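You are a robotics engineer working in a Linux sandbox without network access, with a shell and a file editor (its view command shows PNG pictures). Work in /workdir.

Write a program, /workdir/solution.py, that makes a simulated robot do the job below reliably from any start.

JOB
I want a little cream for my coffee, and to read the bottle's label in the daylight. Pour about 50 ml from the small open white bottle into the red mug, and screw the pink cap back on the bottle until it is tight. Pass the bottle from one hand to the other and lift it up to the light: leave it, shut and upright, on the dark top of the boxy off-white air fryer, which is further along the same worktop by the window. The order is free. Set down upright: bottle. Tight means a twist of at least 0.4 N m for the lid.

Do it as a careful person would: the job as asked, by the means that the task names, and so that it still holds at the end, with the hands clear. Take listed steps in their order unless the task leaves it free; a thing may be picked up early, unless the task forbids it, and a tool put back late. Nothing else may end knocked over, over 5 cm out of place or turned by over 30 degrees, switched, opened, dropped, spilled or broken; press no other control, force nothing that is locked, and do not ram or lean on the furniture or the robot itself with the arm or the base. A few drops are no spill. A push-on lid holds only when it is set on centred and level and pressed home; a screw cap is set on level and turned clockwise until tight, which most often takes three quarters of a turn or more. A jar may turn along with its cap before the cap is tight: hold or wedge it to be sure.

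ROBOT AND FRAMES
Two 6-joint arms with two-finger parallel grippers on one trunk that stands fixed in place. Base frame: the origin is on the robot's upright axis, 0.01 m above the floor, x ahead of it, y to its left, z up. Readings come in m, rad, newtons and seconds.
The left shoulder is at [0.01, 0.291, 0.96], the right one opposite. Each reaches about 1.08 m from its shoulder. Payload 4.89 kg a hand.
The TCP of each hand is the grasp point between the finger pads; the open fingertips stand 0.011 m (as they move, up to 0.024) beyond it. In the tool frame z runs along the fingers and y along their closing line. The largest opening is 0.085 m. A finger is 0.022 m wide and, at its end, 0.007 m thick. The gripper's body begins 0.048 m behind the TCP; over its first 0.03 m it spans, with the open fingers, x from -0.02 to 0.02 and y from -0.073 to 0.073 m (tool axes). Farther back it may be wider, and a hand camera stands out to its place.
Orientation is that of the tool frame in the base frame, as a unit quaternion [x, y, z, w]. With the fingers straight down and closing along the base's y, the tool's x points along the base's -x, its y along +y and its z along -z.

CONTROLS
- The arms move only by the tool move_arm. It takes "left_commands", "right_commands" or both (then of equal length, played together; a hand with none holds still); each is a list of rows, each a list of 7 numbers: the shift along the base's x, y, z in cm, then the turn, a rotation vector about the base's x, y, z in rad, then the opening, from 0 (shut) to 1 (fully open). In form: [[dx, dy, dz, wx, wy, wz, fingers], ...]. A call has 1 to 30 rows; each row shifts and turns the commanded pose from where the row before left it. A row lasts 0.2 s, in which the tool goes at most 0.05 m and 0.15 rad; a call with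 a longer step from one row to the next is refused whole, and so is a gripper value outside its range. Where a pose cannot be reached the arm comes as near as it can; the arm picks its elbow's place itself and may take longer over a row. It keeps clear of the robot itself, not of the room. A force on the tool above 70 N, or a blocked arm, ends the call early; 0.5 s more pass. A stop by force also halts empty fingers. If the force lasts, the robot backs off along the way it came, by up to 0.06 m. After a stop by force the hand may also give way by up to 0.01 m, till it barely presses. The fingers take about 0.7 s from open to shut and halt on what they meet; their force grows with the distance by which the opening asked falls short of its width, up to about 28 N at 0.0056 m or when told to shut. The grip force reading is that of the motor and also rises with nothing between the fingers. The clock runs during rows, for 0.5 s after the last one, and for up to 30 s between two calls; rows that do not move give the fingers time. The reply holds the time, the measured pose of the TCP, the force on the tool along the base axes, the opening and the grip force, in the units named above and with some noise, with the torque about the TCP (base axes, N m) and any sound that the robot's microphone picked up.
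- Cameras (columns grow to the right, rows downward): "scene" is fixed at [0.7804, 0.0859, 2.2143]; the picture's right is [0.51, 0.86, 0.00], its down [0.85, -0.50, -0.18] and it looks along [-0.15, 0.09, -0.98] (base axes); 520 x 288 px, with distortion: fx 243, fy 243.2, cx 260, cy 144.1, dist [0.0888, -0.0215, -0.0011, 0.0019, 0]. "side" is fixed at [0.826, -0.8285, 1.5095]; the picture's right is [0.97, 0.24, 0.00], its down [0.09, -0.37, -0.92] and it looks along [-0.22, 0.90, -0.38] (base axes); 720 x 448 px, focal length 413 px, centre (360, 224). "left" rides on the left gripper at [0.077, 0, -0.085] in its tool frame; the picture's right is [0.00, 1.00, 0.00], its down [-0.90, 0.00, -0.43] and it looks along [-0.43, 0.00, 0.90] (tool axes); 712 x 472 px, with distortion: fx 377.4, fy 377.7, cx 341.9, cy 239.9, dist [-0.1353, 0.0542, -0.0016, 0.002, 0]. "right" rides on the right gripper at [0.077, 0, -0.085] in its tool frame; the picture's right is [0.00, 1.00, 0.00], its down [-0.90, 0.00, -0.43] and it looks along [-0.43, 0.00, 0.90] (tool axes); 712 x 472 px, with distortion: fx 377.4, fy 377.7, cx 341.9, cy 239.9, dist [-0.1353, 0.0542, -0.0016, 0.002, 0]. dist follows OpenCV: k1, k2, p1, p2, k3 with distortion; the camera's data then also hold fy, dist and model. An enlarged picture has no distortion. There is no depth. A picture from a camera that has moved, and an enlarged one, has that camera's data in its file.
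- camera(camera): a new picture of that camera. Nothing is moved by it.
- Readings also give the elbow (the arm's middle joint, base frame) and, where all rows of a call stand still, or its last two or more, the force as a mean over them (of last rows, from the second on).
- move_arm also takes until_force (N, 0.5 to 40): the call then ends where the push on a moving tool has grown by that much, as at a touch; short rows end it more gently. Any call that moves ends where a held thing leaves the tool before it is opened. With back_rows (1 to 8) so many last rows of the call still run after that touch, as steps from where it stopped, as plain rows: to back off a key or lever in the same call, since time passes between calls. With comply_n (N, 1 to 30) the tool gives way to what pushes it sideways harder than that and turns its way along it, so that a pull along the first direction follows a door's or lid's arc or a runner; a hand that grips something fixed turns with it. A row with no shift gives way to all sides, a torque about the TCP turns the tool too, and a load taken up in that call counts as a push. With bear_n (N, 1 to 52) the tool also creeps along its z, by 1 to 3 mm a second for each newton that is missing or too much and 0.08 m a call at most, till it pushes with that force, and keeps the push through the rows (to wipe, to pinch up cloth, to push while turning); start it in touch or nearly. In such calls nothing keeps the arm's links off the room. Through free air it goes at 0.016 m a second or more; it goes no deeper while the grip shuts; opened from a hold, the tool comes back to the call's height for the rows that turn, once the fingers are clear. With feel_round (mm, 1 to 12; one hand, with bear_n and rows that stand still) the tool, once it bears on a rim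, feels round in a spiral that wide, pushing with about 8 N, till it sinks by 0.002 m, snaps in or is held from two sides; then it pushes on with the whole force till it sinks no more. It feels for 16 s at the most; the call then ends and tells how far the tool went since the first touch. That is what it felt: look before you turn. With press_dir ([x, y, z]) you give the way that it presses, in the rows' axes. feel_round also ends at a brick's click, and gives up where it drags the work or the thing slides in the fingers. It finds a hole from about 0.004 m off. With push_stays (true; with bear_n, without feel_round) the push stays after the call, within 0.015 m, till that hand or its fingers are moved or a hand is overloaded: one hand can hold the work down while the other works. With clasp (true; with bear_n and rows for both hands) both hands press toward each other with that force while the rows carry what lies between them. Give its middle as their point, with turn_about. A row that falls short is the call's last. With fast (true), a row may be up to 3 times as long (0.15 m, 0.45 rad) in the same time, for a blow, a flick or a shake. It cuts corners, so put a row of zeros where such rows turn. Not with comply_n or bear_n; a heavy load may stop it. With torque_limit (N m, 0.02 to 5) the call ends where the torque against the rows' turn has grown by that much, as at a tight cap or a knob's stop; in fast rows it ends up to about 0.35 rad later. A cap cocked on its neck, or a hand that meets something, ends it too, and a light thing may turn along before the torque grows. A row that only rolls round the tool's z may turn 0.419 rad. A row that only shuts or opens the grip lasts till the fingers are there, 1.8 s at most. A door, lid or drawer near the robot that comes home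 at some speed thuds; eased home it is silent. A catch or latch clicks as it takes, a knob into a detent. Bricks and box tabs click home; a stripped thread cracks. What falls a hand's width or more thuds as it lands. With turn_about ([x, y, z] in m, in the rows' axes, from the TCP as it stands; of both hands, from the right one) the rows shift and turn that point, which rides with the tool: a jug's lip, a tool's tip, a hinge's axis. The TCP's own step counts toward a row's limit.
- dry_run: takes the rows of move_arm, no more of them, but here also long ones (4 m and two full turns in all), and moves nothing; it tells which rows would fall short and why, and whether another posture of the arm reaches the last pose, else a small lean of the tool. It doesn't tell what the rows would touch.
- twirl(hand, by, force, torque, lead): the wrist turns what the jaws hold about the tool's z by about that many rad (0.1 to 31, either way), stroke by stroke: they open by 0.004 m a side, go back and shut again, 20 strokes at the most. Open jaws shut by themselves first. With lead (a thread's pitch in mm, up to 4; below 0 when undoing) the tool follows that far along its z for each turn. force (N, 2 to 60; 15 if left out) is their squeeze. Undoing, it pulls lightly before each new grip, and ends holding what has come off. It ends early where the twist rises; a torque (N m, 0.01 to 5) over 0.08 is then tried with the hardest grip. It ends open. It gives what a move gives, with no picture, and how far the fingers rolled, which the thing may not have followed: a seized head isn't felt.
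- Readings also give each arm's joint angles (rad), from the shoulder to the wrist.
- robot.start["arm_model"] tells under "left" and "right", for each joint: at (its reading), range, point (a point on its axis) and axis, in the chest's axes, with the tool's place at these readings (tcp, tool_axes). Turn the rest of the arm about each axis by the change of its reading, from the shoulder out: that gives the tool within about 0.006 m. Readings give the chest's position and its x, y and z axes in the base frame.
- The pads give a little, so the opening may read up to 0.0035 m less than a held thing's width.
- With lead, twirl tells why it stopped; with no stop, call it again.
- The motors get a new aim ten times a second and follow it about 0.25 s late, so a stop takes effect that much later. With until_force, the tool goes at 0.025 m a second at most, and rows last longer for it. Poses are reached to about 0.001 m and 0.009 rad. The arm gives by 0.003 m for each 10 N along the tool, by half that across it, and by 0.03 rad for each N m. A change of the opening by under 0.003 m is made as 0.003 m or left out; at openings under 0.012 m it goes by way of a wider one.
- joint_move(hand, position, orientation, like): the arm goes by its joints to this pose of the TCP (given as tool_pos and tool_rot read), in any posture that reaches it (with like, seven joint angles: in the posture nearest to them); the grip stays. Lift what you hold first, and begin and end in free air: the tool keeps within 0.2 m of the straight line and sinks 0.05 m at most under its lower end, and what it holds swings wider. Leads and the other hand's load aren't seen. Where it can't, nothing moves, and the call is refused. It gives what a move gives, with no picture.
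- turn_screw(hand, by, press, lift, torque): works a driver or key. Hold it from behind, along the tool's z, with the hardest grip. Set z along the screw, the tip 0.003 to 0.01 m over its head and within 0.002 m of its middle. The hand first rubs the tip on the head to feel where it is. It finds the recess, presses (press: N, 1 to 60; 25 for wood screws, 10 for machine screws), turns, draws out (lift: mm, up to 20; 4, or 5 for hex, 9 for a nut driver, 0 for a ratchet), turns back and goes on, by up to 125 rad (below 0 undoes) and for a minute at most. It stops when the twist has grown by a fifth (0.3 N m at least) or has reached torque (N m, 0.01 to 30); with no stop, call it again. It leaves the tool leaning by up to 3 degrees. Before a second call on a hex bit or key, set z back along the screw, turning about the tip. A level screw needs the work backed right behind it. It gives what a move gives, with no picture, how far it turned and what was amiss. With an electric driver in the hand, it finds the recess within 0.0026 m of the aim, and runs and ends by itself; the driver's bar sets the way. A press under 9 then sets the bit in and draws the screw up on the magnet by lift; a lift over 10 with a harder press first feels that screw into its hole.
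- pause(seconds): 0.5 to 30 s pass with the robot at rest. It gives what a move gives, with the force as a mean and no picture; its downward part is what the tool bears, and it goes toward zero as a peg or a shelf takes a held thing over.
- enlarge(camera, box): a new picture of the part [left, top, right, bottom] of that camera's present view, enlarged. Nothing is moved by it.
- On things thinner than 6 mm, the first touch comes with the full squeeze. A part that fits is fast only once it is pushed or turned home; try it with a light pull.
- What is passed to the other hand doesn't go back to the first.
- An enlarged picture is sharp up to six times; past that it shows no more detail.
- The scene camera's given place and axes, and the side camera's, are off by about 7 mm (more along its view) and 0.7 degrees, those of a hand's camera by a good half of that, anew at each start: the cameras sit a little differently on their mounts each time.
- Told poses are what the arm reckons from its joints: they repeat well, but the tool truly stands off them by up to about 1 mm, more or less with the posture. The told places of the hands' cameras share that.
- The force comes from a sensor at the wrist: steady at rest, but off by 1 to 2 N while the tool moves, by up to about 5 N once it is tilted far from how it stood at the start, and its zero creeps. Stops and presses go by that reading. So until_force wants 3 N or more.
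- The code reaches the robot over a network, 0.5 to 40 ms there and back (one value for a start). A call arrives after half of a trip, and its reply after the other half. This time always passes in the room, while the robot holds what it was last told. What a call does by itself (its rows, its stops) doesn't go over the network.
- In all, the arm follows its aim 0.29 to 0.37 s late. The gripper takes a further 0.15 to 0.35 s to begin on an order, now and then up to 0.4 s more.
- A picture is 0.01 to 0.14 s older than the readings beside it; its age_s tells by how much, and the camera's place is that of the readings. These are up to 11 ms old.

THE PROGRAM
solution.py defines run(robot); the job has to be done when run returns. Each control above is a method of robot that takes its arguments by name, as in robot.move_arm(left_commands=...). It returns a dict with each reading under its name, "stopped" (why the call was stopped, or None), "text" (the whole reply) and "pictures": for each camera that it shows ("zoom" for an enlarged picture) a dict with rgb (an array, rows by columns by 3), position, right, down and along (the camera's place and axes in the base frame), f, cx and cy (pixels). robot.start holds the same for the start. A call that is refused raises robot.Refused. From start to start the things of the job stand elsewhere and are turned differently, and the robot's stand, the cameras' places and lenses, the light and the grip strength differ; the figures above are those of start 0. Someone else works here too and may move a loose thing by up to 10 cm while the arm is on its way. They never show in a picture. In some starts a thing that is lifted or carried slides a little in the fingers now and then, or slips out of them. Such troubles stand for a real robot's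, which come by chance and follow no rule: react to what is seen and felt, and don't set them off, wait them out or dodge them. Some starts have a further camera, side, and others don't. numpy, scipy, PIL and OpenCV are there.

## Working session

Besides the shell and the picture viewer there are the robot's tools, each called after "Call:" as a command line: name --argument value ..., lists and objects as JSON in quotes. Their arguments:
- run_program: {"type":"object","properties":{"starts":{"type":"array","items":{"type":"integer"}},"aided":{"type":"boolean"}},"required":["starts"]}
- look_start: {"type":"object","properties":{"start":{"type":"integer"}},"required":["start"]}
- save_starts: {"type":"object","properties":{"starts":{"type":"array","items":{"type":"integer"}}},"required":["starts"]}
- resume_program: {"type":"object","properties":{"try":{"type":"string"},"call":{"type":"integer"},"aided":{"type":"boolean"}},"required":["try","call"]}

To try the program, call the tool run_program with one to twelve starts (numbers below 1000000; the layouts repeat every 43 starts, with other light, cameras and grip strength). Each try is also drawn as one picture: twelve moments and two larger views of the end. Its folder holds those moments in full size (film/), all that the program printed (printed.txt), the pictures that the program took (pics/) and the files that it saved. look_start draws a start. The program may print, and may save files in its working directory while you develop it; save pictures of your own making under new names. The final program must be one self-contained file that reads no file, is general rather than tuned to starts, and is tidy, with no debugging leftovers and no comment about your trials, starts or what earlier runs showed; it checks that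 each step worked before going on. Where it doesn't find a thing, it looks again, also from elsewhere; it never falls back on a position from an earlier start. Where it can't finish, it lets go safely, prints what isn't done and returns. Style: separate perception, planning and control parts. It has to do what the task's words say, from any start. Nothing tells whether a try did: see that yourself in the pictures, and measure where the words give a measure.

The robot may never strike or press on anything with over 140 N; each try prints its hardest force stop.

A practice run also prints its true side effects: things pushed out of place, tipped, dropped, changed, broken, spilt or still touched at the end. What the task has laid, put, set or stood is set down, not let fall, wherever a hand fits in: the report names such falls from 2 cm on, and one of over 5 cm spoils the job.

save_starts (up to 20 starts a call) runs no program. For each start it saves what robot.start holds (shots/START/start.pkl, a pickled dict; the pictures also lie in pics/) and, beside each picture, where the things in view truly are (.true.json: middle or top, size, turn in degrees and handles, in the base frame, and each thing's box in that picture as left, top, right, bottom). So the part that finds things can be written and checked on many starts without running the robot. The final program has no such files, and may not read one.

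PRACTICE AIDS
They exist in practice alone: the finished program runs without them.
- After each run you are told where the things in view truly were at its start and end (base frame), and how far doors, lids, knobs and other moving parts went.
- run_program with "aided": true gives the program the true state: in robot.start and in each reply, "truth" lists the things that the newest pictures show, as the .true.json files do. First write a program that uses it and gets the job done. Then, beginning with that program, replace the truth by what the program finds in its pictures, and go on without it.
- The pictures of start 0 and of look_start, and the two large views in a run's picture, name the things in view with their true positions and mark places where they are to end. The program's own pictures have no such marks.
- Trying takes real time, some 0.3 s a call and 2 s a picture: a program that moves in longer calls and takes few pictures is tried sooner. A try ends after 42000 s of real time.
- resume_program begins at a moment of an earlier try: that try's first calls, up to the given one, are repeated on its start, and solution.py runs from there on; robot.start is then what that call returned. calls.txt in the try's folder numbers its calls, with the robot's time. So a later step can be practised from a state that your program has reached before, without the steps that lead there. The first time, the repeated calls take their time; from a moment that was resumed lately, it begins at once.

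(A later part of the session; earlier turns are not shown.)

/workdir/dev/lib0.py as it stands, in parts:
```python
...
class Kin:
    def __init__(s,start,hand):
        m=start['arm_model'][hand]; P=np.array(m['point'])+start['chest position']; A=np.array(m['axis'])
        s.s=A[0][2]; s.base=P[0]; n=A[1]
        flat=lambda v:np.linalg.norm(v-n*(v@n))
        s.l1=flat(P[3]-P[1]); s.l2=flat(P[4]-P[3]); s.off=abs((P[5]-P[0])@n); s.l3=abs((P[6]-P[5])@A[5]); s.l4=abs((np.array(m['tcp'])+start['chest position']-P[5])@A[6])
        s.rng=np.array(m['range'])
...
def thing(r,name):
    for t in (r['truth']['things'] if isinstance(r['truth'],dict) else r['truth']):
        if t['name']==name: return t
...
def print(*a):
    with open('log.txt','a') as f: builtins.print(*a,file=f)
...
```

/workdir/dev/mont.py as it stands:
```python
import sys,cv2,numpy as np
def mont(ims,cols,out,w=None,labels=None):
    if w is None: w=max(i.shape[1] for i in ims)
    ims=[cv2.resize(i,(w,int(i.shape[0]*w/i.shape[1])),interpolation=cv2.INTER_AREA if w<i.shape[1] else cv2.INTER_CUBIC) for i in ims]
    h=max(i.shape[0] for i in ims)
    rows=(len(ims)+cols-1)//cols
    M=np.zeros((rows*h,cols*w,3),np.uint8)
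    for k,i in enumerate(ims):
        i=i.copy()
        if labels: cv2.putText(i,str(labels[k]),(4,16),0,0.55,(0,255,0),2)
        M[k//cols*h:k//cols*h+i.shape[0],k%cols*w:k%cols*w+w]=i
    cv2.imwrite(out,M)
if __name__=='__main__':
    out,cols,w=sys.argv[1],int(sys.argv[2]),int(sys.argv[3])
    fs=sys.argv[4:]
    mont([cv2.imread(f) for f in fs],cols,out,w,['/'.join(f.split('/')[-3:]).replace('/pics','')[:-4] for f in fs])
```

```bash
cd /workdir; grep -hv '^jm' runs/012_*/log.txt | cut -c1-220
```

```text
ho 28.0 0.1 F [-2.3, 6.3, -2.8] Tz -0.8 -0.01 q6 -0.241 B [-1, -1, 0] 0 -162.0 L [113, -170, -334] -7.0 []
rout 0.0 27.8 F [-2.5, 7.3, -0.4] Tz -0.87 -0.24 q6 -0.459 B [-1, -1, -1] 0 -163.0 L [113, -170, -334] -7.0 []
[ 0.0009 -0.0009 -0.0147]
-3 27.5 27.2 F [-0.3, 0.6, 4.1] Tz 0.04 -0.25 q6 -2.489 B [0, 0, -1] 0 -163.0 L [0, 0, -2] 163.0 []
turn 27.8 27.0 F [-0.9, 0.7, 5.0] Tz 0.05 -0.24 q6 -2.093 B [0, 0, -1] 0 -163.0 L [0, 0, -2] 140.0 []
turn 27.5 27.3 F [1.9, 1.1, 3.9] Tz 0.02 -0.26 q6 -0.49 B [-1, 0, 0] 0 -163.0 L [-1, 0, -3] 49.0 []
turn 27.9 27.7 F [1.4, -0.5, 3.7] Tz 0.03 -0.26 q6 1.107 B [-1, 1, 0] 0 -163.0 L [-1, 1, -4] -43.0 []
turn 27.2 27.8 F [1.3, -1.2, 3.6] Tz 0.32 -0.55 q6 1.901 B [-1, 1, 0] 1 -164.0 L [-1, 1, -5] -88.0 []
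turn 27.5 26.9 F [0.3, -0.4, 3.9] Tz 0.35 -0.6 q6 2.042 B [-1, 1, -1] 1 -166.0 L [-1, 2, -5] -96.0 []
turn 28.0 24.7 F [-0.2, -0.7, 1.4] Tz 0.55 -0.82 q6 2.171 B [-1, 1, -1] 1 -171.0 L [-1, 2, -5] -104.0 []
turn 27.5 24.2 F [-0.8, -0.2, 2.1] Tz 0.63 -0.9 q6 2.309 B [0, 1, -1] 1 -171.0 L [-1, 3, -5] -109.0 []
turn 27.0 23.9 F [-0.8, -0.4, 2.5] Tz 0.75 -1.03 q6 2.447 B [0, 2, -1] 1 -172.0 L [-1, 4, -6] -113.0 []
turn 27.8 24.6 F [-1.3, 1.6, -0.1] Tz 0.89 -1.18 q6 -0.557 B [-1, 1, -1] 1 -172.0 L [-1, 3, -5] -117.0 []
turn 27.9 24.5 F [-3.2, -1.5, 0.4] Tz 0.64 -0.88 q6 -0.408 B [1, 2, -1] 2 -172.0 L [1, 4, -5] -116.0 []
turn 27.4 24.7 F [-2.6, 0.2, 1.6] Tz 0.65 -0.87 q6 -0.267 B [0, 1, -1] 1 -172.0 L [0, 3, -6] -117.0 []
ho 25.8 0.0 F [0.6, -1.9, -2.4] Tz 0.24 0.01 q6 -0.253 B [0, -1, 2] 1 -85.0 L [219, -99, -326] 1.0 []
rout 0.0 25.3 F [0.2, -1.0, -0.1] Tz 0.15 -0.01 q6 -0.466 B [0, -1, 2] 0 -85.0 L [219, -99, -326] 1.0 []
[-0.0003 -0.0003 -0.0153]
-3 25.1 25.2 F [-0.5, -0.7, 4.4] Tz 0.02 -0.03 q6 -2.492 B [0, 0, -1] 0 -84.0 L [1, 0, -3] 171.0 []
turn 25.8 25.2 F [1.6, -1.5, 5.1] Tz 0.02 -0.02 q6 -2.091 B [0, 0, -1] 0 -84.0 L [0, -1, -3] 148.0 []
turn 25.2 25.0 F [0.9, 0.5, 4.7] Tz 0.03 -0.11 q6 -0.496 B [0, -1, -1] 0 -84.0 L [0, -1, -4] 57.0 []
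turn 25.3 25.3 F [0.9, 0.2, 4.4] Tz 0.04 0.0 q6 1.112 B [0, 0, -1] 0 -84.0 L [0, 0, -5] -35.0 []
turn 25.3 25.1 F [0.9, -0.3, 2.7] Tz 0.32 -0.27 q6 1.901 B [0, 0, -1] 0 -85.0 L [0, 0, -5] -80.0 []
turn 25.3 24.9 F [0.9, -0.2, 3.2] Tz 0.56 -0.54 q6 2.032 B [0, 0, -1] 0 -85.0 L [0, 0, -5] -88.0 []
turn 25.6 25.0 F [0.8, -1.0, 3.2] Tz 0.75 -0.74 q6 2.166 B [0, 0, -1] 0 -85.0 L [0, 1, -5] -96.0 []
turn 25.4 25.2 F [1.4, -0.2, 3.5] Tz 0.88 -0.97 q6 2.304 B [0, 0, -1] 0 -86.0 L [0, 0, -5] -101.0 []
turn 25.6 24.7 F [2.9, 2.2, 4.0] Tz 0.71 -0.75 q6 2.447 B [-1, -2, -1] 1 -85.0 L [-2, -2, -6] -100.0 []
turn 25.1 25.0 F [1.4, 0.6, 0.5] Tz 0.57 -0.54 q6 -0.548 B [0, -1, -1] 0 -85.0 L [-1, -1, -5] -100.0 []
turn 24.5 24.7 F [0.0, 0.0, 1.2] Tz 0.9 -0.93 q6 -0.414 B [0, 0, -1] 0 -86.0 L [0, 0, -5] -101.0 []
turn 25.4 25.4 F [2.6, 1.9, 1.4] Tz 0.76 -0.77 q6 -0.271 B [-1, -1, -1] 1 -85.0 L [-2, -1, -5] -100.0 []
```

```bash
cd /workdir
mkdir -p dev/parts; cat > dev/parts/p1.py <<'E'
"""Pour 50 ml of cream into the mug, pass the bottle to the other hand, screw its cap on and
stand it on the air fryer.

The file has four parts: geometry, perception, planning and control. Poses are 4 x 4 matrices
in the base frame; a thing's own frame has its origin in the middle of its foot and z up.
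"""
import copy
import itertools
from collections import namedtuple

import cv2
import numpy as np
from scipy import ndimage
from scipy.spatial.transform import Rotation

# ======================================================================================
# Geometry
# ======================================================================================

UP = np.array([0.0, 0.0, 1.0])
DEG = np.pi / 180

# Sizes of the things in m; a profile lists (height, radius).
BOTTLE_HEIGHT, BOTTLE_RADIUS, NECK_RADIUS = 0.158, 0.030, 0.0162
BOTTLE_PROFILE = ((0.0, 0.025), (0.006, BOTTLE_RADIUS), (0.089, BOTTLE_RADIUS),
                  (0.140, NECK_RADIUS), (BOTTLE_HEIGHT, NECK_RADIUS))
COLLAR_HEIGHT, COLLAR_RADIUS = 0.1405, 0.0192
CAP_HEIGHT, CAP_RADIUS = 0.016, 0.019
MUG_HEIGHT, MUG_RADIUS, MUG_BORE, MUG_FLOOR = 0.092, 0.040, 0.036, 0.006
HANDLE_HEIGHT, HANDLE_REACH = 0.080, 0.073
FRYER_HEIGHT, FRYER_BODY, FRYER_TOP = 0.300, (0.140, 0.130), (0.126, 0.116)
WORKTOP_HEIGHT = 0.90  # the kitchen standard, as a first guess until it is measured


def unit(v):
    v = np.asarray(v, float)
    return v / np.maximum(np.linalg.norm(v, axis=-1, keepdims=True), 1e-12)


def heading(azimuth):
    return np.stack([np.cos(azimuth), np.sin(azimuth), np.zeros_like(azimuth)], axis=-1)


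def azimuth_of(v):
    return float(np.arctan2(v[1], v[0]))


def turn(rotvec):
    return Rotation.from_rotvec(rotvec).as_matrix()


def pose(position=(0, 0, 0), axes=None):
    matrix = np.eye(4)
    matrix[:3, 3] = position
    if axes is not None:
        matrix[:3, :3] = axes
    return matrix


def inverse(frame):
    return pose(-frame[:3, :3].T @ frame[:3, 3], frame[:3, :3].T)


def carry(frame, points):
    """Points given in a frame, expressed in that frame's parent."""
    return np.asarray(points, float) @ frame[:3, :3].T + frame[:3, 3]


def shifted(frame, shift):
    return pose(shift) @ frame


def backed(tool, distance):
    """The tool pose drawn back along its fingers."""
    return tool @ pose((0, 0, -distance))


def difference(start, end):
    """The shift and the rotation vector that lead from one pose to another."""
    return end[:3, 3] - start[:3, 3], Rotation.from_matrix(end[:3, :3] @ start[:3, :3].T).as_rotvec()


def between(start, end, step, angle):
    """Evenly spaced poses on the straight way to the end pose, which is included."""
    shift, rotvec = difference(start, end)
    count = int(max(1, np.ceil(np.linalg.norm(shift) / step), np.ceil(np.linalg.norm(rotvec) / angle)))
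    return [pose(start[:3, 3] + shift * k / count, turn(rotvec * k / count) @ start[:3, :3])
            for k in range(1, count + 1)]


def pointing(azimuth, pitch, roll=0.0):
    """Tool axes with the fingers along an azimuth and pitched down; unrolled, the camera is on top."""
    z = np.cos(pitch) * heading(azimuth) - np.sin(pitch) * UP
    y = heading(azimuth - np.pi / 2)
    return np.column_stack([np.cross(y, z), y, z]) @ turn(roll * UP)


def swing(start, end):
    """The least rotation that takes one direction into another."""
    axis = np.cross(start, end)
    return turn(unit(axis) * np.arctan2(np.linalg.norm(axis), start @ end))


def lean(frame):
    return float(np.arccos(np.clip(frame[2, 2], -1, 1)))


E
cat > dev/parts/p2a.py <<'E'
# ======================================================================================
# Perception: pictures, outlines of the things, and fitting the one to the other
# ======================================================================================

LIGHT, PINK, RED, DARK = range(4)
Edges = namedtuple("Edges", "points tangents outward colours")


def ramp(value, low, high):
    return np.clip((value - low) / (high - low), 0, 1)


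def sample(image, pixels):
    """The image's values at any array of pixel places; zero outside it."""
    flat = np.clip(pixels.reshape(-1, 2) - 0.5, -9, 9000).astype(np.float32)
    padded = np.zeros((-(-len(flat) // 512) * 512 or 512, 2), np.float32)
    padded[:len(flat)] = flat
    values = cv2.remap(image, padded.reshape(-1, 512, 2), None, cv2.INTER_LINEAR)
    return values.reshape(len(padded), -1)[:len(flat)].reshape(pixels.shape[:-1] + image.shape[2:])


class Picture:
    """A picture with its camera model and with maps of the colours that matter here."""

    def __init__(self, data):
        self.rgb = np.asarray(data["rgb"], np.float32)
        self.size = np.array(self.rgb.shape[1::-1])
        self.focal = np.array([data["f"], data.get("fy", data["f"])])
        self.centre = np.array([data["cx"], data["cy"]])
        self.dist = np.asarray(data.get("dist", np.zeros(5)), float)
        axes = np.column_stack([data["right"], data["down"], data["along"]])
        self.told = self.frame = pose(data["position"], Rotation.from_matrix(axes).as_matrix())
        r, g, b = np.moveaxis(np.log(cv2.GaussianBlur(self.rgb, (0, 0), 0.6) + 12), -1, 0)
        ruddy, bluish = r - g + 0.5 * (b - g), b - g + 0.5 * (r - g)
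        light = np.minimum(np.minimum(r, g), b) / 0.4
        pink = ramp(np.minimum(np.minimum(ruddy, bluish), r - g), 0.08, 0.40) * ramp(b - g, -0.1, 0.08)
        red = ramp(np.minimum(ruddy, r - g), 0.22, 0.55) * ramp(g - b, -0.22, -0.08)
        self.colours = np.dstack([light, pink, red, -light / 1.5]).astype(np.float32)
        self.neutral = 1 - ramp(np.abs(r - b), 0.45, 0.75).astype(np.float32)
        self.wood = ((r - g > 0.15) & (r - b > 0.45) & (ruddy < 0.45) & (ruddy > -0.22)).astype(np.uint8)

    def mounted(self, error):
        """The same picture with the camera's mount corrected by a shift and a small turn."""
        other = copy.copy(self)
        other.frame = self.told @ pose(error[:3], turn(error[3:]))
        return other

    @property
    def eye(self):
        return self.frame[:3, 3]

    def project(self, points):
        local = carry(inverse(self.frame), points)
        depth = np.maximum(local[..., 2], 1e-4)
        x, y = np.clip(local[..., 0] / depth, -9, 9), np.clip(local[..., 1] / depth, -9, 9)
        k1, k2, p1, p2, k3 = self.dist
        r2 = x * x + y * y
        gain = 1 + r2 * (k1 + r2 * (k2 + r2 * k3))
        bent = np.stack([x * gain + 2 * p1 * x * y + p2 * (r2 + 2 * x * x),
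                         y * gain + 2 * p2 * x * y + p1 * (r2 + 2 * y * y)], axis=-1)
        return self.centre + self.focal * bent

    def shows(self, pixels, margin=1.0):
        return np.all((pixels > margin) & (pixels < self.size - margin), axis=-1)

    def on_plane(self, pixels, height):
        """Where the pixels' rays meet a level plane; rays that miss it are left out."""
        ideal = cv2.undistortPoints(((pixels - self.centre) / self.focal)[:, None], np.eye(3), self.dist)[:, 0]
        rays = np.column_stack([ideal, np.ones(len(ideal))]) @ self.frame[:3, :3].T
        rays = rays[rays[:, 2] * np.sign(height - self.eye[2]) > 0.02]
        return self.eye + rays * ((height - self.eye[2]) / rays[:, 2:])

    def scale_at(self, point):
        """Pixels per metre at a point."""
        return self.focal[0] / max((point - self.eye) @ self.frame[:3, 2], 0.03)


def bead(eye, radius, height, rounding, facing, colour, count=48):
    """The contour of a rounded circular edge. `facing` spans its normals: 0 is outward, 90 up."""
    radial = heading(np.linspace(0, 2 * np.pi, count, endpoint=False))
    centres, tangents = radius * radial + height * UP, np.cross(UP, radial)
    normals = unit(np.cross(tangents, centres - eye))
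    normals *= np.sign(np.sum(normals * radial, axis=1))[:, None]
    rise = np.arcsin(np.clip(normals[:, 2], -1, 1)) / DEG
    keep = (rise >= facing[0]) & (rise <= facing[1])
    return Edges((centres + rounding * normals)[keep], tangents[keep], normals[keep], np.full(keep.sum(), colour))


def inner_rim(eye, radius, height, colour, count=48):
    """The inner border of a coloured ring."""
    edges = bead(eye, radius, height, 0.0, (-90, 90), colour, count)
    return edges._replace(outward=-edges.outward)


def flanks(eye, low, high, colour, count):
    """The two straight contours of a cone or cylinder between two (height, radius) places."""
    slope = (high[1] - low[1]) / (high[0] - low[0])
    share = (low[1] + slope * (eye[2] - low[0])) / max(np.hypot(eye[0], eye[1]), 1e-6)
    sides = np.array([-1, 1]) * np.arccos(share) if abs(share) < 1 else np.zeros(0)
    radial = heading(np.repeat(azimuth_of(eye) + sides, count))
    heights = np.tile(np.linspace(low[0], high[0], count + 2)[1:-1], len(sides))[:, None]
    points = radial * (low[1] + slope * (heights - low[0])) + heights * UP
    return Edges(points, unit(slope * radial + UP), unit(radial - slope * UP), np.full(len(points), colour))


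def joined(*parts):
    return Edges(*(np.concatenate(column) for column in zip(*parts)))


def hidden(points, eye, profile, margin):
    """Which points lie behind a turned body, grown by a margin; all in the body's frame."""
    heights, radii = np.transpose(profile)
    along = np.concatenate([np.arange(0.001, 0.03, 0.001), np.arange(0.03, 0.25, 0.003)])
    way = points[:, None] + unit(eye - points)[:, None] * along[:, None]
    radius = np.interp(way[..., 2], heights, radii + margin, left=-1, right=-1)
    return np.any(np.hypot(way[..., 0], way[..., 1]) < radius, axis=1)


def bottle_outline(eye):
    _, heel, shoulder, throat, mouth = BOTTLE_PROFILE
    edges = joined(flanks(eye, heel, shoulder, LIGHT, 16), flanks(eye, shoulder, throat, LIGHT, 10),
                   flanks(eye, throat, mouth, LIGHT, 3),
                   bead(eye, BOTTLE_RADIUS - HEEL, HEEL, HEEL, (-90, 0), LIGHT, 24),
                   bead(eye, NECK_RADIUS, BOTTLE_HEIGHT, 0.0, (0, 90), LIGHT, 16),
                   bead(eye, COLLAR_RADIUS - COLLAR_ROUND, COLLAR_HEIGHT, COLLAR_ROUND, (-90, 90), PINK),
                   inner_rim(eye, NECK_RADIUS, COLLAR_HEIGHT + COLLAR_TOP, PINK))
    seen = ~hidden(edges.points, eye, BOTTLE_PROFILE, -0.0003)
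    return Edges(*(column[seen] for column in edges))


def cap_outline(eye):
    return joined(flanks(eye, (0.0, CAP_RADIUS), (CAP_HEIGHT, CAP_RADIUS), PINK, 3),
                  bead(eye, CAP_RADIUS - CAP_ROUND, CAP_HEIGHT - CAP_ROUND, CAP_ROUND, (0, 90), PINK),
                  bead(eye, CAP_RADIUS, 0.0, 0.0, (-90, 0), PINK))


def mug_outline(eye):
    return joined(flanks(eye, (MUG_HEIGHT / 2, MUG_RADIUS), (MUG_HEIGHT, MUG_RADIUS), RED, 6),
                  bead(eye, MUG_RADIUS - MUG_ROUND, MUG_HEIGHT - MUG_ROUND, MUG_ROUND, (0, 90), RED, 60),
                  inner_rim(eye, MUG_BORE, MUG_HEIGHT - MUG_LIP, RED, 72))


def fryer_outline(_eye):
    """The border of the fryer's dark top; the fryer's x runs from its front to its back."""
    outward = heading(np.repeat(np.arange(4) * np.pi / 2, 9))
    tangents = np.cross(UP, outward)
    points = (outward + tangents * np.tile(np.linspace(-0.8, 0.8, 9), 4)[:, None]) * (*FRYER_TOP, 0)
    return Edges(points + FRYER_HEIGHT * UP, tangents, outward, np.full(len(points), DARK))


HEEL, COLLAR_ROUND, COLLAR_TOP, CAP_ROUND, MUG_ROUND, MUG_LIP = 0.005, 0.001, 0.001, 0.001, 0.001, 0.001
Trace = namedtuple("Trace", "points normals pixels found")


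def image_normals(picture, frame, edges):
    """The edges' places in the picture and the directions there that lead out of the thing."""
    pixels = picture.project(carry(frame, edges.points))
    along = picture.project(carry(frame, edges.points + 1e-4 * edges.tangents)) - pixels
    out = picture.project(carry(frame, edges.points + 1e-4 * edges.outward)) - pixels
    normals = unit(along[:, ::-1] * (1, -1))
    return pixels, normals * np.sign(np.sum(normals * out, axis=1))[:, None]


def trace(picture, outline, frame, reach):
    """Seek the real edge across each point of the outline, no farther off than `reach` metres."""
    edges = outline(carry(inverse(frame), picture.eye))
    pixels, normals = image_normals(picture, frame, edges)
    inside = picture.shows(pixels, 4)
    points, pixels, normals, colours = edges.points[inside], pixels[inside], normals[inside], edges.colours[inside]
    scale = picture.scale_at(carry(frame, edges.points.mean(axis=0)))
    span, side = int(2 * max(2.5, reach * scale)), int(2 * np.clip(0.0008 * scale, 1.5, 4))
    offsets = 0.5 * np.arange(-span - side, span + side + 1)
    places = pixels[:, None] + normals[:, None] * offsets[:, None]
    rows = np.arange(len(points))
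    rgb, colour = sample(picture.rgb, places), sample(picture.colours, places)[rows, :, colours]
    valid = picture.shows(places)
    slope = np.linalg.norm(ndimage.gaussian_filter1d(rgb, 1.5, axis=1, order=1), axis=2)[:, side:-side]
    match = np.clip(colour[:, :-2 * side] - colour[:, 2 * side:], 0, 1) * valid[:, :-2 * side] * valid[:, 2 * side:]
    offsets = offsets[side:-side]
    peaks = np.zeros_like(slope, bool)
    peaks[:, 1:-1] = (slope[:, 1:-1] >= slope[:, :-2]) & (slope[:, 1:-1] > slope[:, 2:])
    score = peaks * (match > 0.2) * match * np.sqrt(slope) * np.exp(-0.7 * (2 * offsets / span) ** 2)
    best = np.clip(score.argmax(axis=1), 1, len(offsets) - 2)
    before, at, after = (slope[rows, best + k] for k in (-1, 0, 1))
    fine = 0.25 * (after - before) / np.maximum(2 * at - before - after, 1e-6)
    return Trace(points, normals, pixels + normals * (offsets[best] + fine)[:, None], score[rows, best] > 0.3)


def fit(sightings, spread, reaches=(0.006, 0.003, 0.0015)):
    """Adjust unknowns so that outlines lie on the pictures' edges.

    `sightings` maps the unknowns to a list of (picture, outline, pose); they start at zero and
    are expected within `spread`. Gives them, and the share of each outline that met an edge.
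    """
    spread = np.asarray(spread, float)
    x = np.zeros(len(spread))

    def misses(x):
        return [np.sum((picture.project(carry(frame, t.points)) - t.pixels) * t.normals, axis=1)[t.found] / noise
                for (picture, _, frame), t, noise in zip(sightings(x * spread), traces, noises)]

    for stage, reach in enumerate(reaches):
        traces = [trace(*sighting, reach) for sighting in sightings(x * spread)]
        noises = [0.4 + 0.0001 * picture.scale_at(carry(frame, t.points).mean(axis=0)) if len(t.points) else 1.0
                  for (picture, _, frame), t in zip(sightings(x * spread), traces)]
        for tolerance in (8, 4, 2, 2) if stage < len(reaches) - 1 else (2, 1.2, 1.2):
            miss = np.concatenate(misses(x))
            slopes = np.column_stack([np.concatenate(misses(x + 1e-3 * e)) - miss for e in np.eye(len(x))]) / 1e-3
            weighted = slopes.T / (1 + (miss / tolerance) ** 2) ** 2 / 4
            x = x - np.linalg.solve(weighted @ slopes + np.eye(len(x)), weighted @ miss + x)
    return x * spread, [np.sum(np.abs(miss) < 2.2) / max(len(t.points), 20) for miss, t in zip(misses(x), traces)]


def refine(pictures, outline, frame, spread, reaches=(0.006, 0.003, 0.0015)):
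    """A thing's pose fitted to pictures, and how well it fits. `spread` is in the thing's own axes."""
    def moved(x):
        return frame @ pose(x[:3], turn(x[3:]))

    x, shares = fit(lambda x: [(picture, outline, moved(x)) for picture in pictures], spread, reaches)
    return moved(x), float(np.mean(shares))


def contrast(picture, outline, frame, shifts, width):
    """For each shift of a pose and each point of the outline, how well the colours on its two sides agree."""
    edges = outline(carry(inverse(frame), picture.eye))
    edges = Edges(*(column[::1 + len(edges.points) // 70] for column in edges))
    _, normals = image_normals(picture, frame, edges)
    points = carry(frame, edges.points)
    pixels = picture.project(points + shifts[:, None])
    across = normals * max(1.2, width * picture.scale_at(points.mean(axis=0)))
    step = sample(picture.colours, pixels - across) - sample(picture.colours, pixels + across)
    seen = picture.shows(pixels - across) & picture.shows(pixels + across)
    return np.clip(step[:, np.arange(len(points)), edges.colours], -0.3, 1) * seen


def square(reach, step):
    """Level shifts that cover a square."""
    line = np.arange(-round(reach / step), round(reach / step) + 1) * step
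    return np.array([(x, y, 0.0) for x in line for y in line])


E
cat > dev/util.py <<'E'
import sys,glob,pickle,cv2,numpy as np
from mont import mont
def parts(*names):
    g={}
    exec(compile(''.join(open(f'/workdir/dev/parts/{n}.py').read() for n in names),'parts','exec'),g);return g
def load(f):
    d=pickle.load(open(f[:-3]+'pkl','rb'));d['cam']['rgb']=cv2.imread(f)[:,:,::-1];return d
def truth(d,name):
    for t in d['reply'].get('truth',[]):
        if t['name']==name:return t
def foot(t): return np.array([*t['centre'][:2],t['foot_top_z'][0]])
def draw(g,pic,items,k=2,im=None,reach=.0015):
    if im is None: im=cv2.resize(pic.rgb[:,:,::-1].astype(np.uint8),None,fx=k,fy=k,interpolation=cv2.INTER_CUBIC)
    for o,fr in items:
        t=g['trace'](pic,o,fr,reach);px=pic.project(g['carry'](fr,t.points))
        for p,q,f in zip(px,t.pixels,t.found):
            cv2.circle(im,tuple(int(v) for v in p*k),1,(0,255,0) if f else (255,0,0),-1)
            if f: cv2.line(im,tuple(int(v) for v in p*k),tuple(int(v) for v in (p+(q-p)*5)*k),(0,255,255),1)
    return im
E
cat > dev/dims.py <<'E'
from util import *
g=parts('p1','p2a');globals().update({k:v for k,v in g.items() if not k.startswith('__')})
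O={'cream bottle':bottle_outline,'red mug':mug_outline,'lid':cap_outline};names=list(O)
S=[]
for f in sorted(glob.glob('runs/011_start0/x*_v?[bnmc].png')+glob.glob('runs/011_start0/x*_inm.png')):
    d=load(f);n={'b':0,'n':0,'m':1,'c':2}[f[-5]];S.append((Picture(d['cam']),n,foot(truth(d,names[n])),f))
# coarse: per-picture offset then camera error
from scipy.optimize import least_squares
obs=[]
for pic,n,p,f in S:
    sh=square(.014,.001)@pic.frame[:3,:3].T;sc=contrast(pic,O[names[n]],pose(p),sh,.001).mean(1)
    c=p+UP*[.12,.09,.008][n];obs.append((pic,c,pic.project(c+sh[sc.argmax()])))
e0=least_squares(lambda e:np.concatenate([(pic.mounted(e).project(c)-u)/pic.scale_at(c)/.001 for pic,c,u in obs]+[e/([.004]*3+[.007]*3)]),np.zeros(6)).x;print(e0.round(4))
D=['BOTTLE_RADIUS','NECK_RADIUS','COLLAR_HEIGHT','COLLAR_RADIUS','CAP_RADIUS','CAP_HEIGHT','MUG_RADIUS','MUG_BORE','HEEL','COLLAR_ROUND','COLLAR_TOP','CAP_ROUND','MUG_ROUND','MUG_LIP','SH','TH','BOTTLE_HEIGHT','MUG_HEIGHT']
g['SH']=.089;g['TH']=.14
def setd(v):
    for k,x in zip(D,v): g[k]=x
    g['BOTTLE_PROFILE']=((0,.025),(.006,g['BOTTLE_RADIUS']),(g['SH'],g['BOTTLE_RADIUS']),(g['TH'],g['NECK_RADIUS']),(g['BOTTLE_HEIGHT'],g['NECK_RADIUS']))
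v=np.array([g[k] for k in D]);X=np.zeros(13+15)
def sg(x):
    x=x+X
    return [(pic.mounted(e0+x[:6]),O[names[n]],pose(p+[x[7+2*n],x[8+2*n],x[6]]+x[13:].reshape(5,3)[int(f[-6]) if f[-6].isdigit() else 4])) for pic,n,p,f in S]
sp=np.array([.004]*3+[.007]*3+[.001]*7+[.0002]*15)
for it in range(4):
    x,sh=fit(sg,sp,(.003,.0015,.001) if it==0 else (.001,));X=X+x
    T=[(s,trace(*s,.0012)) for s in sg(X*0)]
    def res(y):
        setd(v+y[:len(D)]);out=[]
        for (pic,o,fr),(s,t) in zip(sg(y[len(D):]),T):
            P=o(carry(inverse(fr),pic.eye)).points;j=np.linalg.norm(t.points[:,None]-P,axis=2).argmin(1)
            out.append((np.sum((pic.project(carry(fr,P[j]))-t.pixels)*t.normals,1)/pic.scale_at(fr[:3,3])/.00012)[t.found])
        return np.concatenate(out+[y[:len(D)]/.002,(X+y[len(D):])/sp*2])
    r=least_squares(res,np.zeros(len(D)+28),loss='cauchy',x_scale=.001,diff_step=None,max_nfev=8);v=v+r.x[:len(D)];X=X+r.x[len(D):];setd(v)
print({k:round(x*1000,2) for k,x in zip(D,v.tolist())});print(((e0+X[:6])*1000).round(1),(X[6:]*1000).round(1),np.round(sh,2),np.median(abs(r.fun)))
mont([draw(g,p,[(o,fr)],1) for p,o,fr in sg(X*0)][4:16],4,'/tmp/a.png',500)
E
time python3 dev/dims.py
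```

```text
[ 0.0003  0.0124 -0.009   0.0189  0.0101  0.0315]
{'BOTTLE_RADIUS': 30.09, 'NECK_RADIUS': 16.02, 'COLLAR_HEIGHT': 140.63, 'COLLAR_RADIUS': 19.03, 'CAP_RADIUS': 19.07, 'CAP_HEIGHT': 16.43, 'MUG_RADIUS': 39.94, 'MUG_BORE': 35.88, 'HEEL': 4.97, 'COLLAR_ROUND': 1.06, 'COLLAR_TOP': 1.22, 'CAP_ROUND': 3.26, 'MUG_ROUND': 1.81, 'MUG_LIP': 1.08, 'SH': 92.32, 'TH': 137.41, 'BOTTLE_HEIGHT': 157.45, 'MUG_HEIGHT': 92.67}
[ 0.6  0.9 -0.9  0.8  3.3 -0.3] [ 1.3  0.7 -0.9  7.7 13.5  1.  -0.8  0.1 -0.1 -0.1  0.   0.3  0.1 -0.
  0.   0.  -0.  -0.1  0.   0.   0.  -0.1] [0.99 0.98 0.86 0.98 0.94 0.93 0.97 1.   0.95 0.93 0.89 1.   0.94 0.93
 0.73 1.   0.92] 0.5137632696152906
real	0m17.282s
user	0m20.306s
sys	0m0.120s
```

View /tmp/a.png

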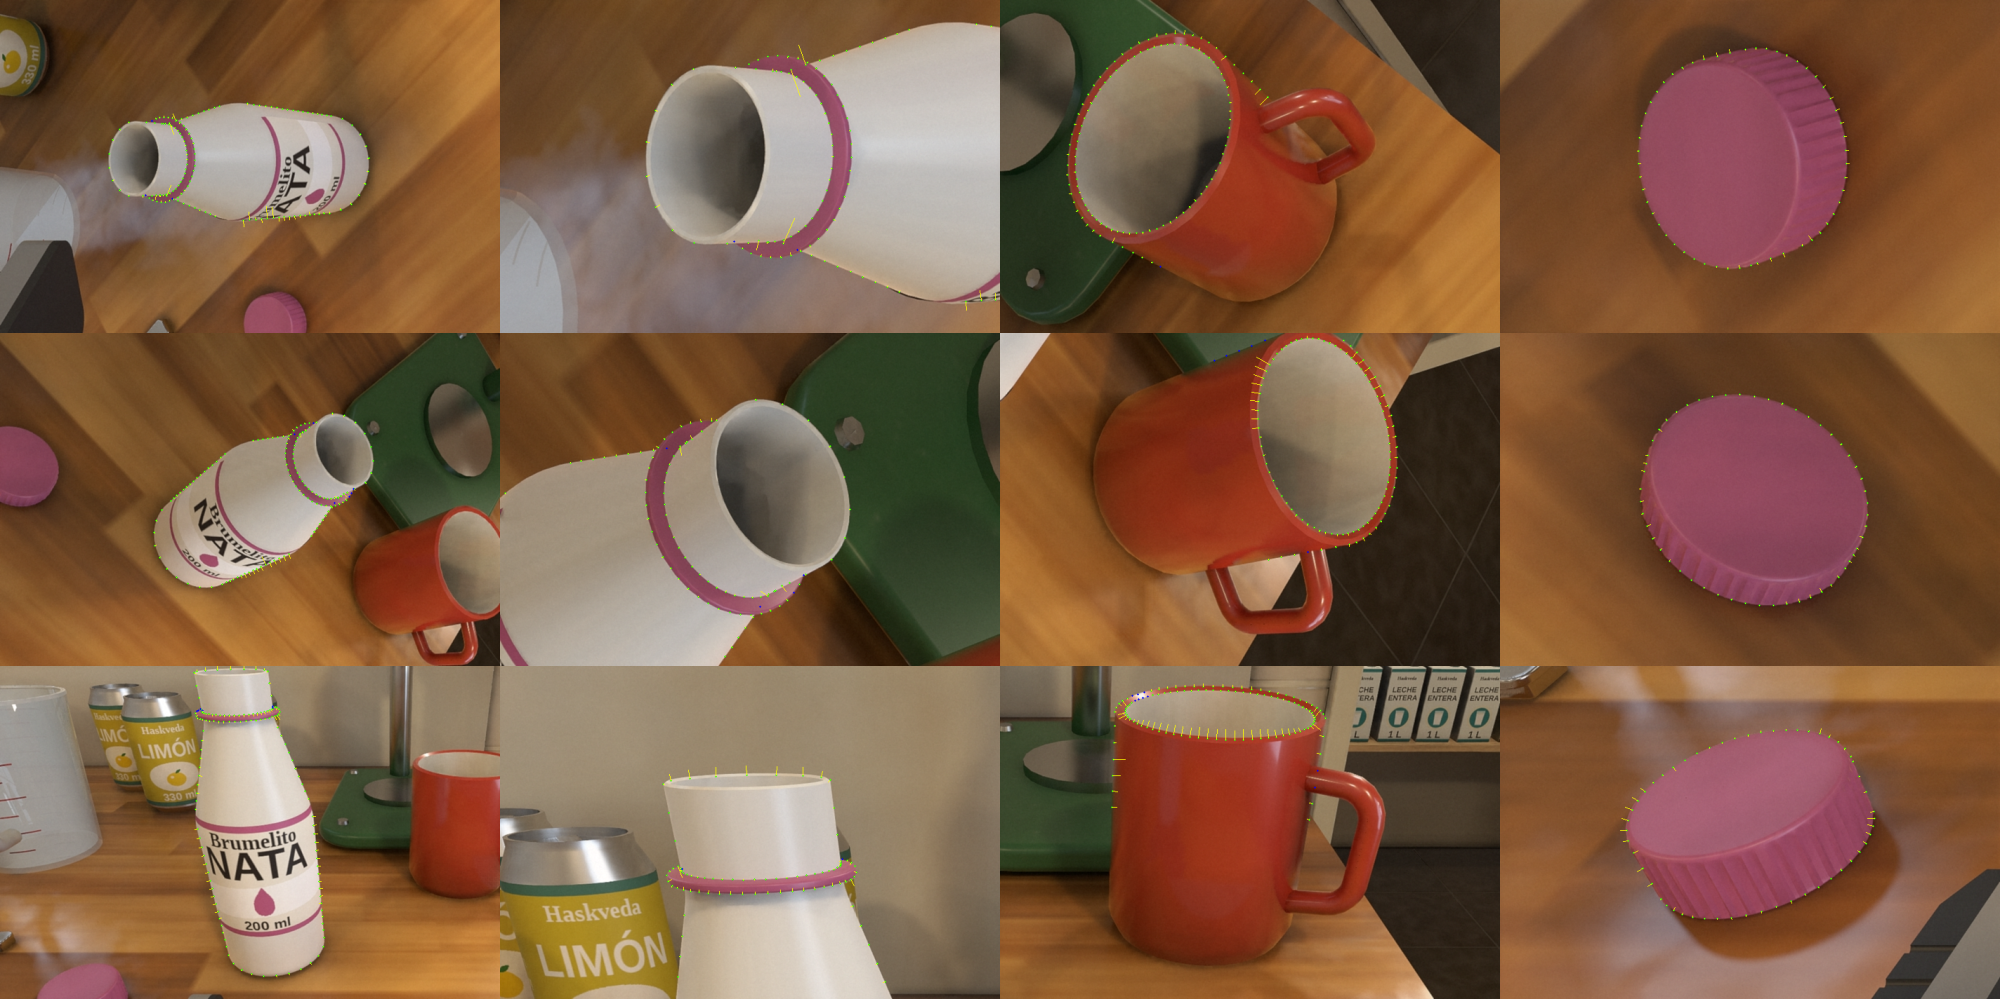

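```bash
cd /workdir && ls dev dev/parts runs && cat dev/parts/p1.py
```

```text
dev:
dims.py
e1.py
e2.py
e3.py
e4.py
e5.py
e6.py
e7.py
e8.py
lib0.py
mont.py
parts
rel.py
summ.py
util.py

dev/parts:
p1.py
p2a.py

runs:
004_start0
005_start0
005_start10
005_start18
006_start10
007_start10
008_start10
009_start10
010_start10
011_start0
011_start101
011_start19
011_start2
011_start202
011_start303
011_start4
011_start6
012_start19
012_start202
"""Pour 50 ml of cream into the mug, pass the bottle to the other hand, screw its cap on and
stand it on the air fryer.

The file has four parts: geometry, perception, planning and control. Poses are 4 x 4 matrices
in the base frame; a thing's own frame has its origin in the middle of its foot and z up.
"""
import copy
import itertools
from collections import namedtuple

import cv2
import numpy as np
from scipy import ndimage
from scipy.spatial.transform import Rotation

# ======================================================================================
# Geometry
# ======================================================================================

UP = np.array([0.0, 0.0, 1.0])
DEG = np.pi / 180

# Sizes of the things in m; a profile lists (height, radius).
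BOTTLE_HEIGHT, BOTTLE_RADIUS, NECK_RADIUS = 0.158, 0.030, 0.0162
BOTTLE_PROFILE = ((0.0, 0.025), (0.006, BOTTLE_RADIUS), (0.089, BOTTLE_RADIUS),
                  (0.140, NECK_RADIUS), (BOTTLE_HEIGHT, NECK_RADIUS))
COLLAR_HEIGHT, COLLAR_RADIUS = 0.1405, 0.0192
CAP_HEIGHT, CAP_RADIUS = 0.016, 0.019
MUG_HEIGHT, MUG_RADIUS, MUG_BORE, MUG_FLOOR = 0.092, 0.040, 0.036, 0.006
HANDLE_HEIGHT, HANDLE_REACH = 0.080, 0.073
FRYER_HEIGHT, FRYER_BODY, FRYER_TOP = 0.300, (0.140, 0.130), (0.126, 0.116)
WORKTOP_HEIGHT = 0.90  # the kitchen standard, as a first guess until it is measured


def unit(v):
    v = np.asarray(v, float)
    return v / np.maximum(np.linalg.norm(v, axis=-1, keepdims=True), 1e-12)


def heading(azimuth):
    return np.stack([np.cos(azimuth), np.sin(azimuth), np.zeros_like(azimuth)], axis=-1)


def azimuth_of(v):
    return float(np.arctan2(v[1], v[0]))


def turn(rotvec):
    return Rotation.from_rotvec(rotvec).as_matrix()


def pose(position=(0, 0, 0), axes=None):
    matrix = np.eye(4)
    matrix[:3, 3] = position
    if axes is not None:
        matrix[:3, :3] = axes
    return matrix


def inverse(frame):
    return pose(-frame[:3, :3].T @ frame[:3, 3], frame[:3, :3].T)


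def carry(frame, points):
    """Points given in a frame, expressed in that frame's parent."""
    return np.asarray(points, float) @ frame[:3, :3].T + frame[:3, 3]


def shifted(frame, shift):
    return pose(shift) @ frame


def backed(tool, distance):
    """The tool pose drawn back along its fingers."""
    return tool @ pose((0, 0, -distance))


def difference(start, end):
    """The shift and the rotation vector that lead from one pose to another."""
    return end[:3, 3] - start[:3, 3], Rotation.from_matrix(end[:3, :3] @ start[:3, :3].T).as_rotvec()


def between(start, end, step, angle):
    """Evenly spaced poses on the straight way to the end pose, which is included."""
    shift, rotvec = difference(start, end)
    count = int(max(1, np.ceil(np.linalg.norm(shift) / step), np.ceil(np.linalg.norm(rotvec) / angle)))
    return [pose(start[:3, 3] + shift * k / count, turn(rotvec * k / count) @ start[:3, :3])
            for k in range(1, count + 1)]


def pointing(azimuth, pitch, roll=0.0):
    """Tool axes with the fingers along an azimuth and pitched down; unrolled, the camera is on top."""
    z = np.cos(pitch) * heading(azimuth) - np.sin(pitch) * UP
    y = heading(azimuth - np.pi / 2)
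    return np.column_stack([np.cross(y, z), y, z]) @ turn(roll * UP)


def swing(start, end):
    """The least rotation that takes one direction into another."""
    axis = np.cross(start, end)
    return turn(unit(axis) * np.arctan2(np.linalg.norm(axis), start @ end))


def lean(frame):
    return float(np.arccos(np.clip(frame[2, 2], -1, 1)))
```

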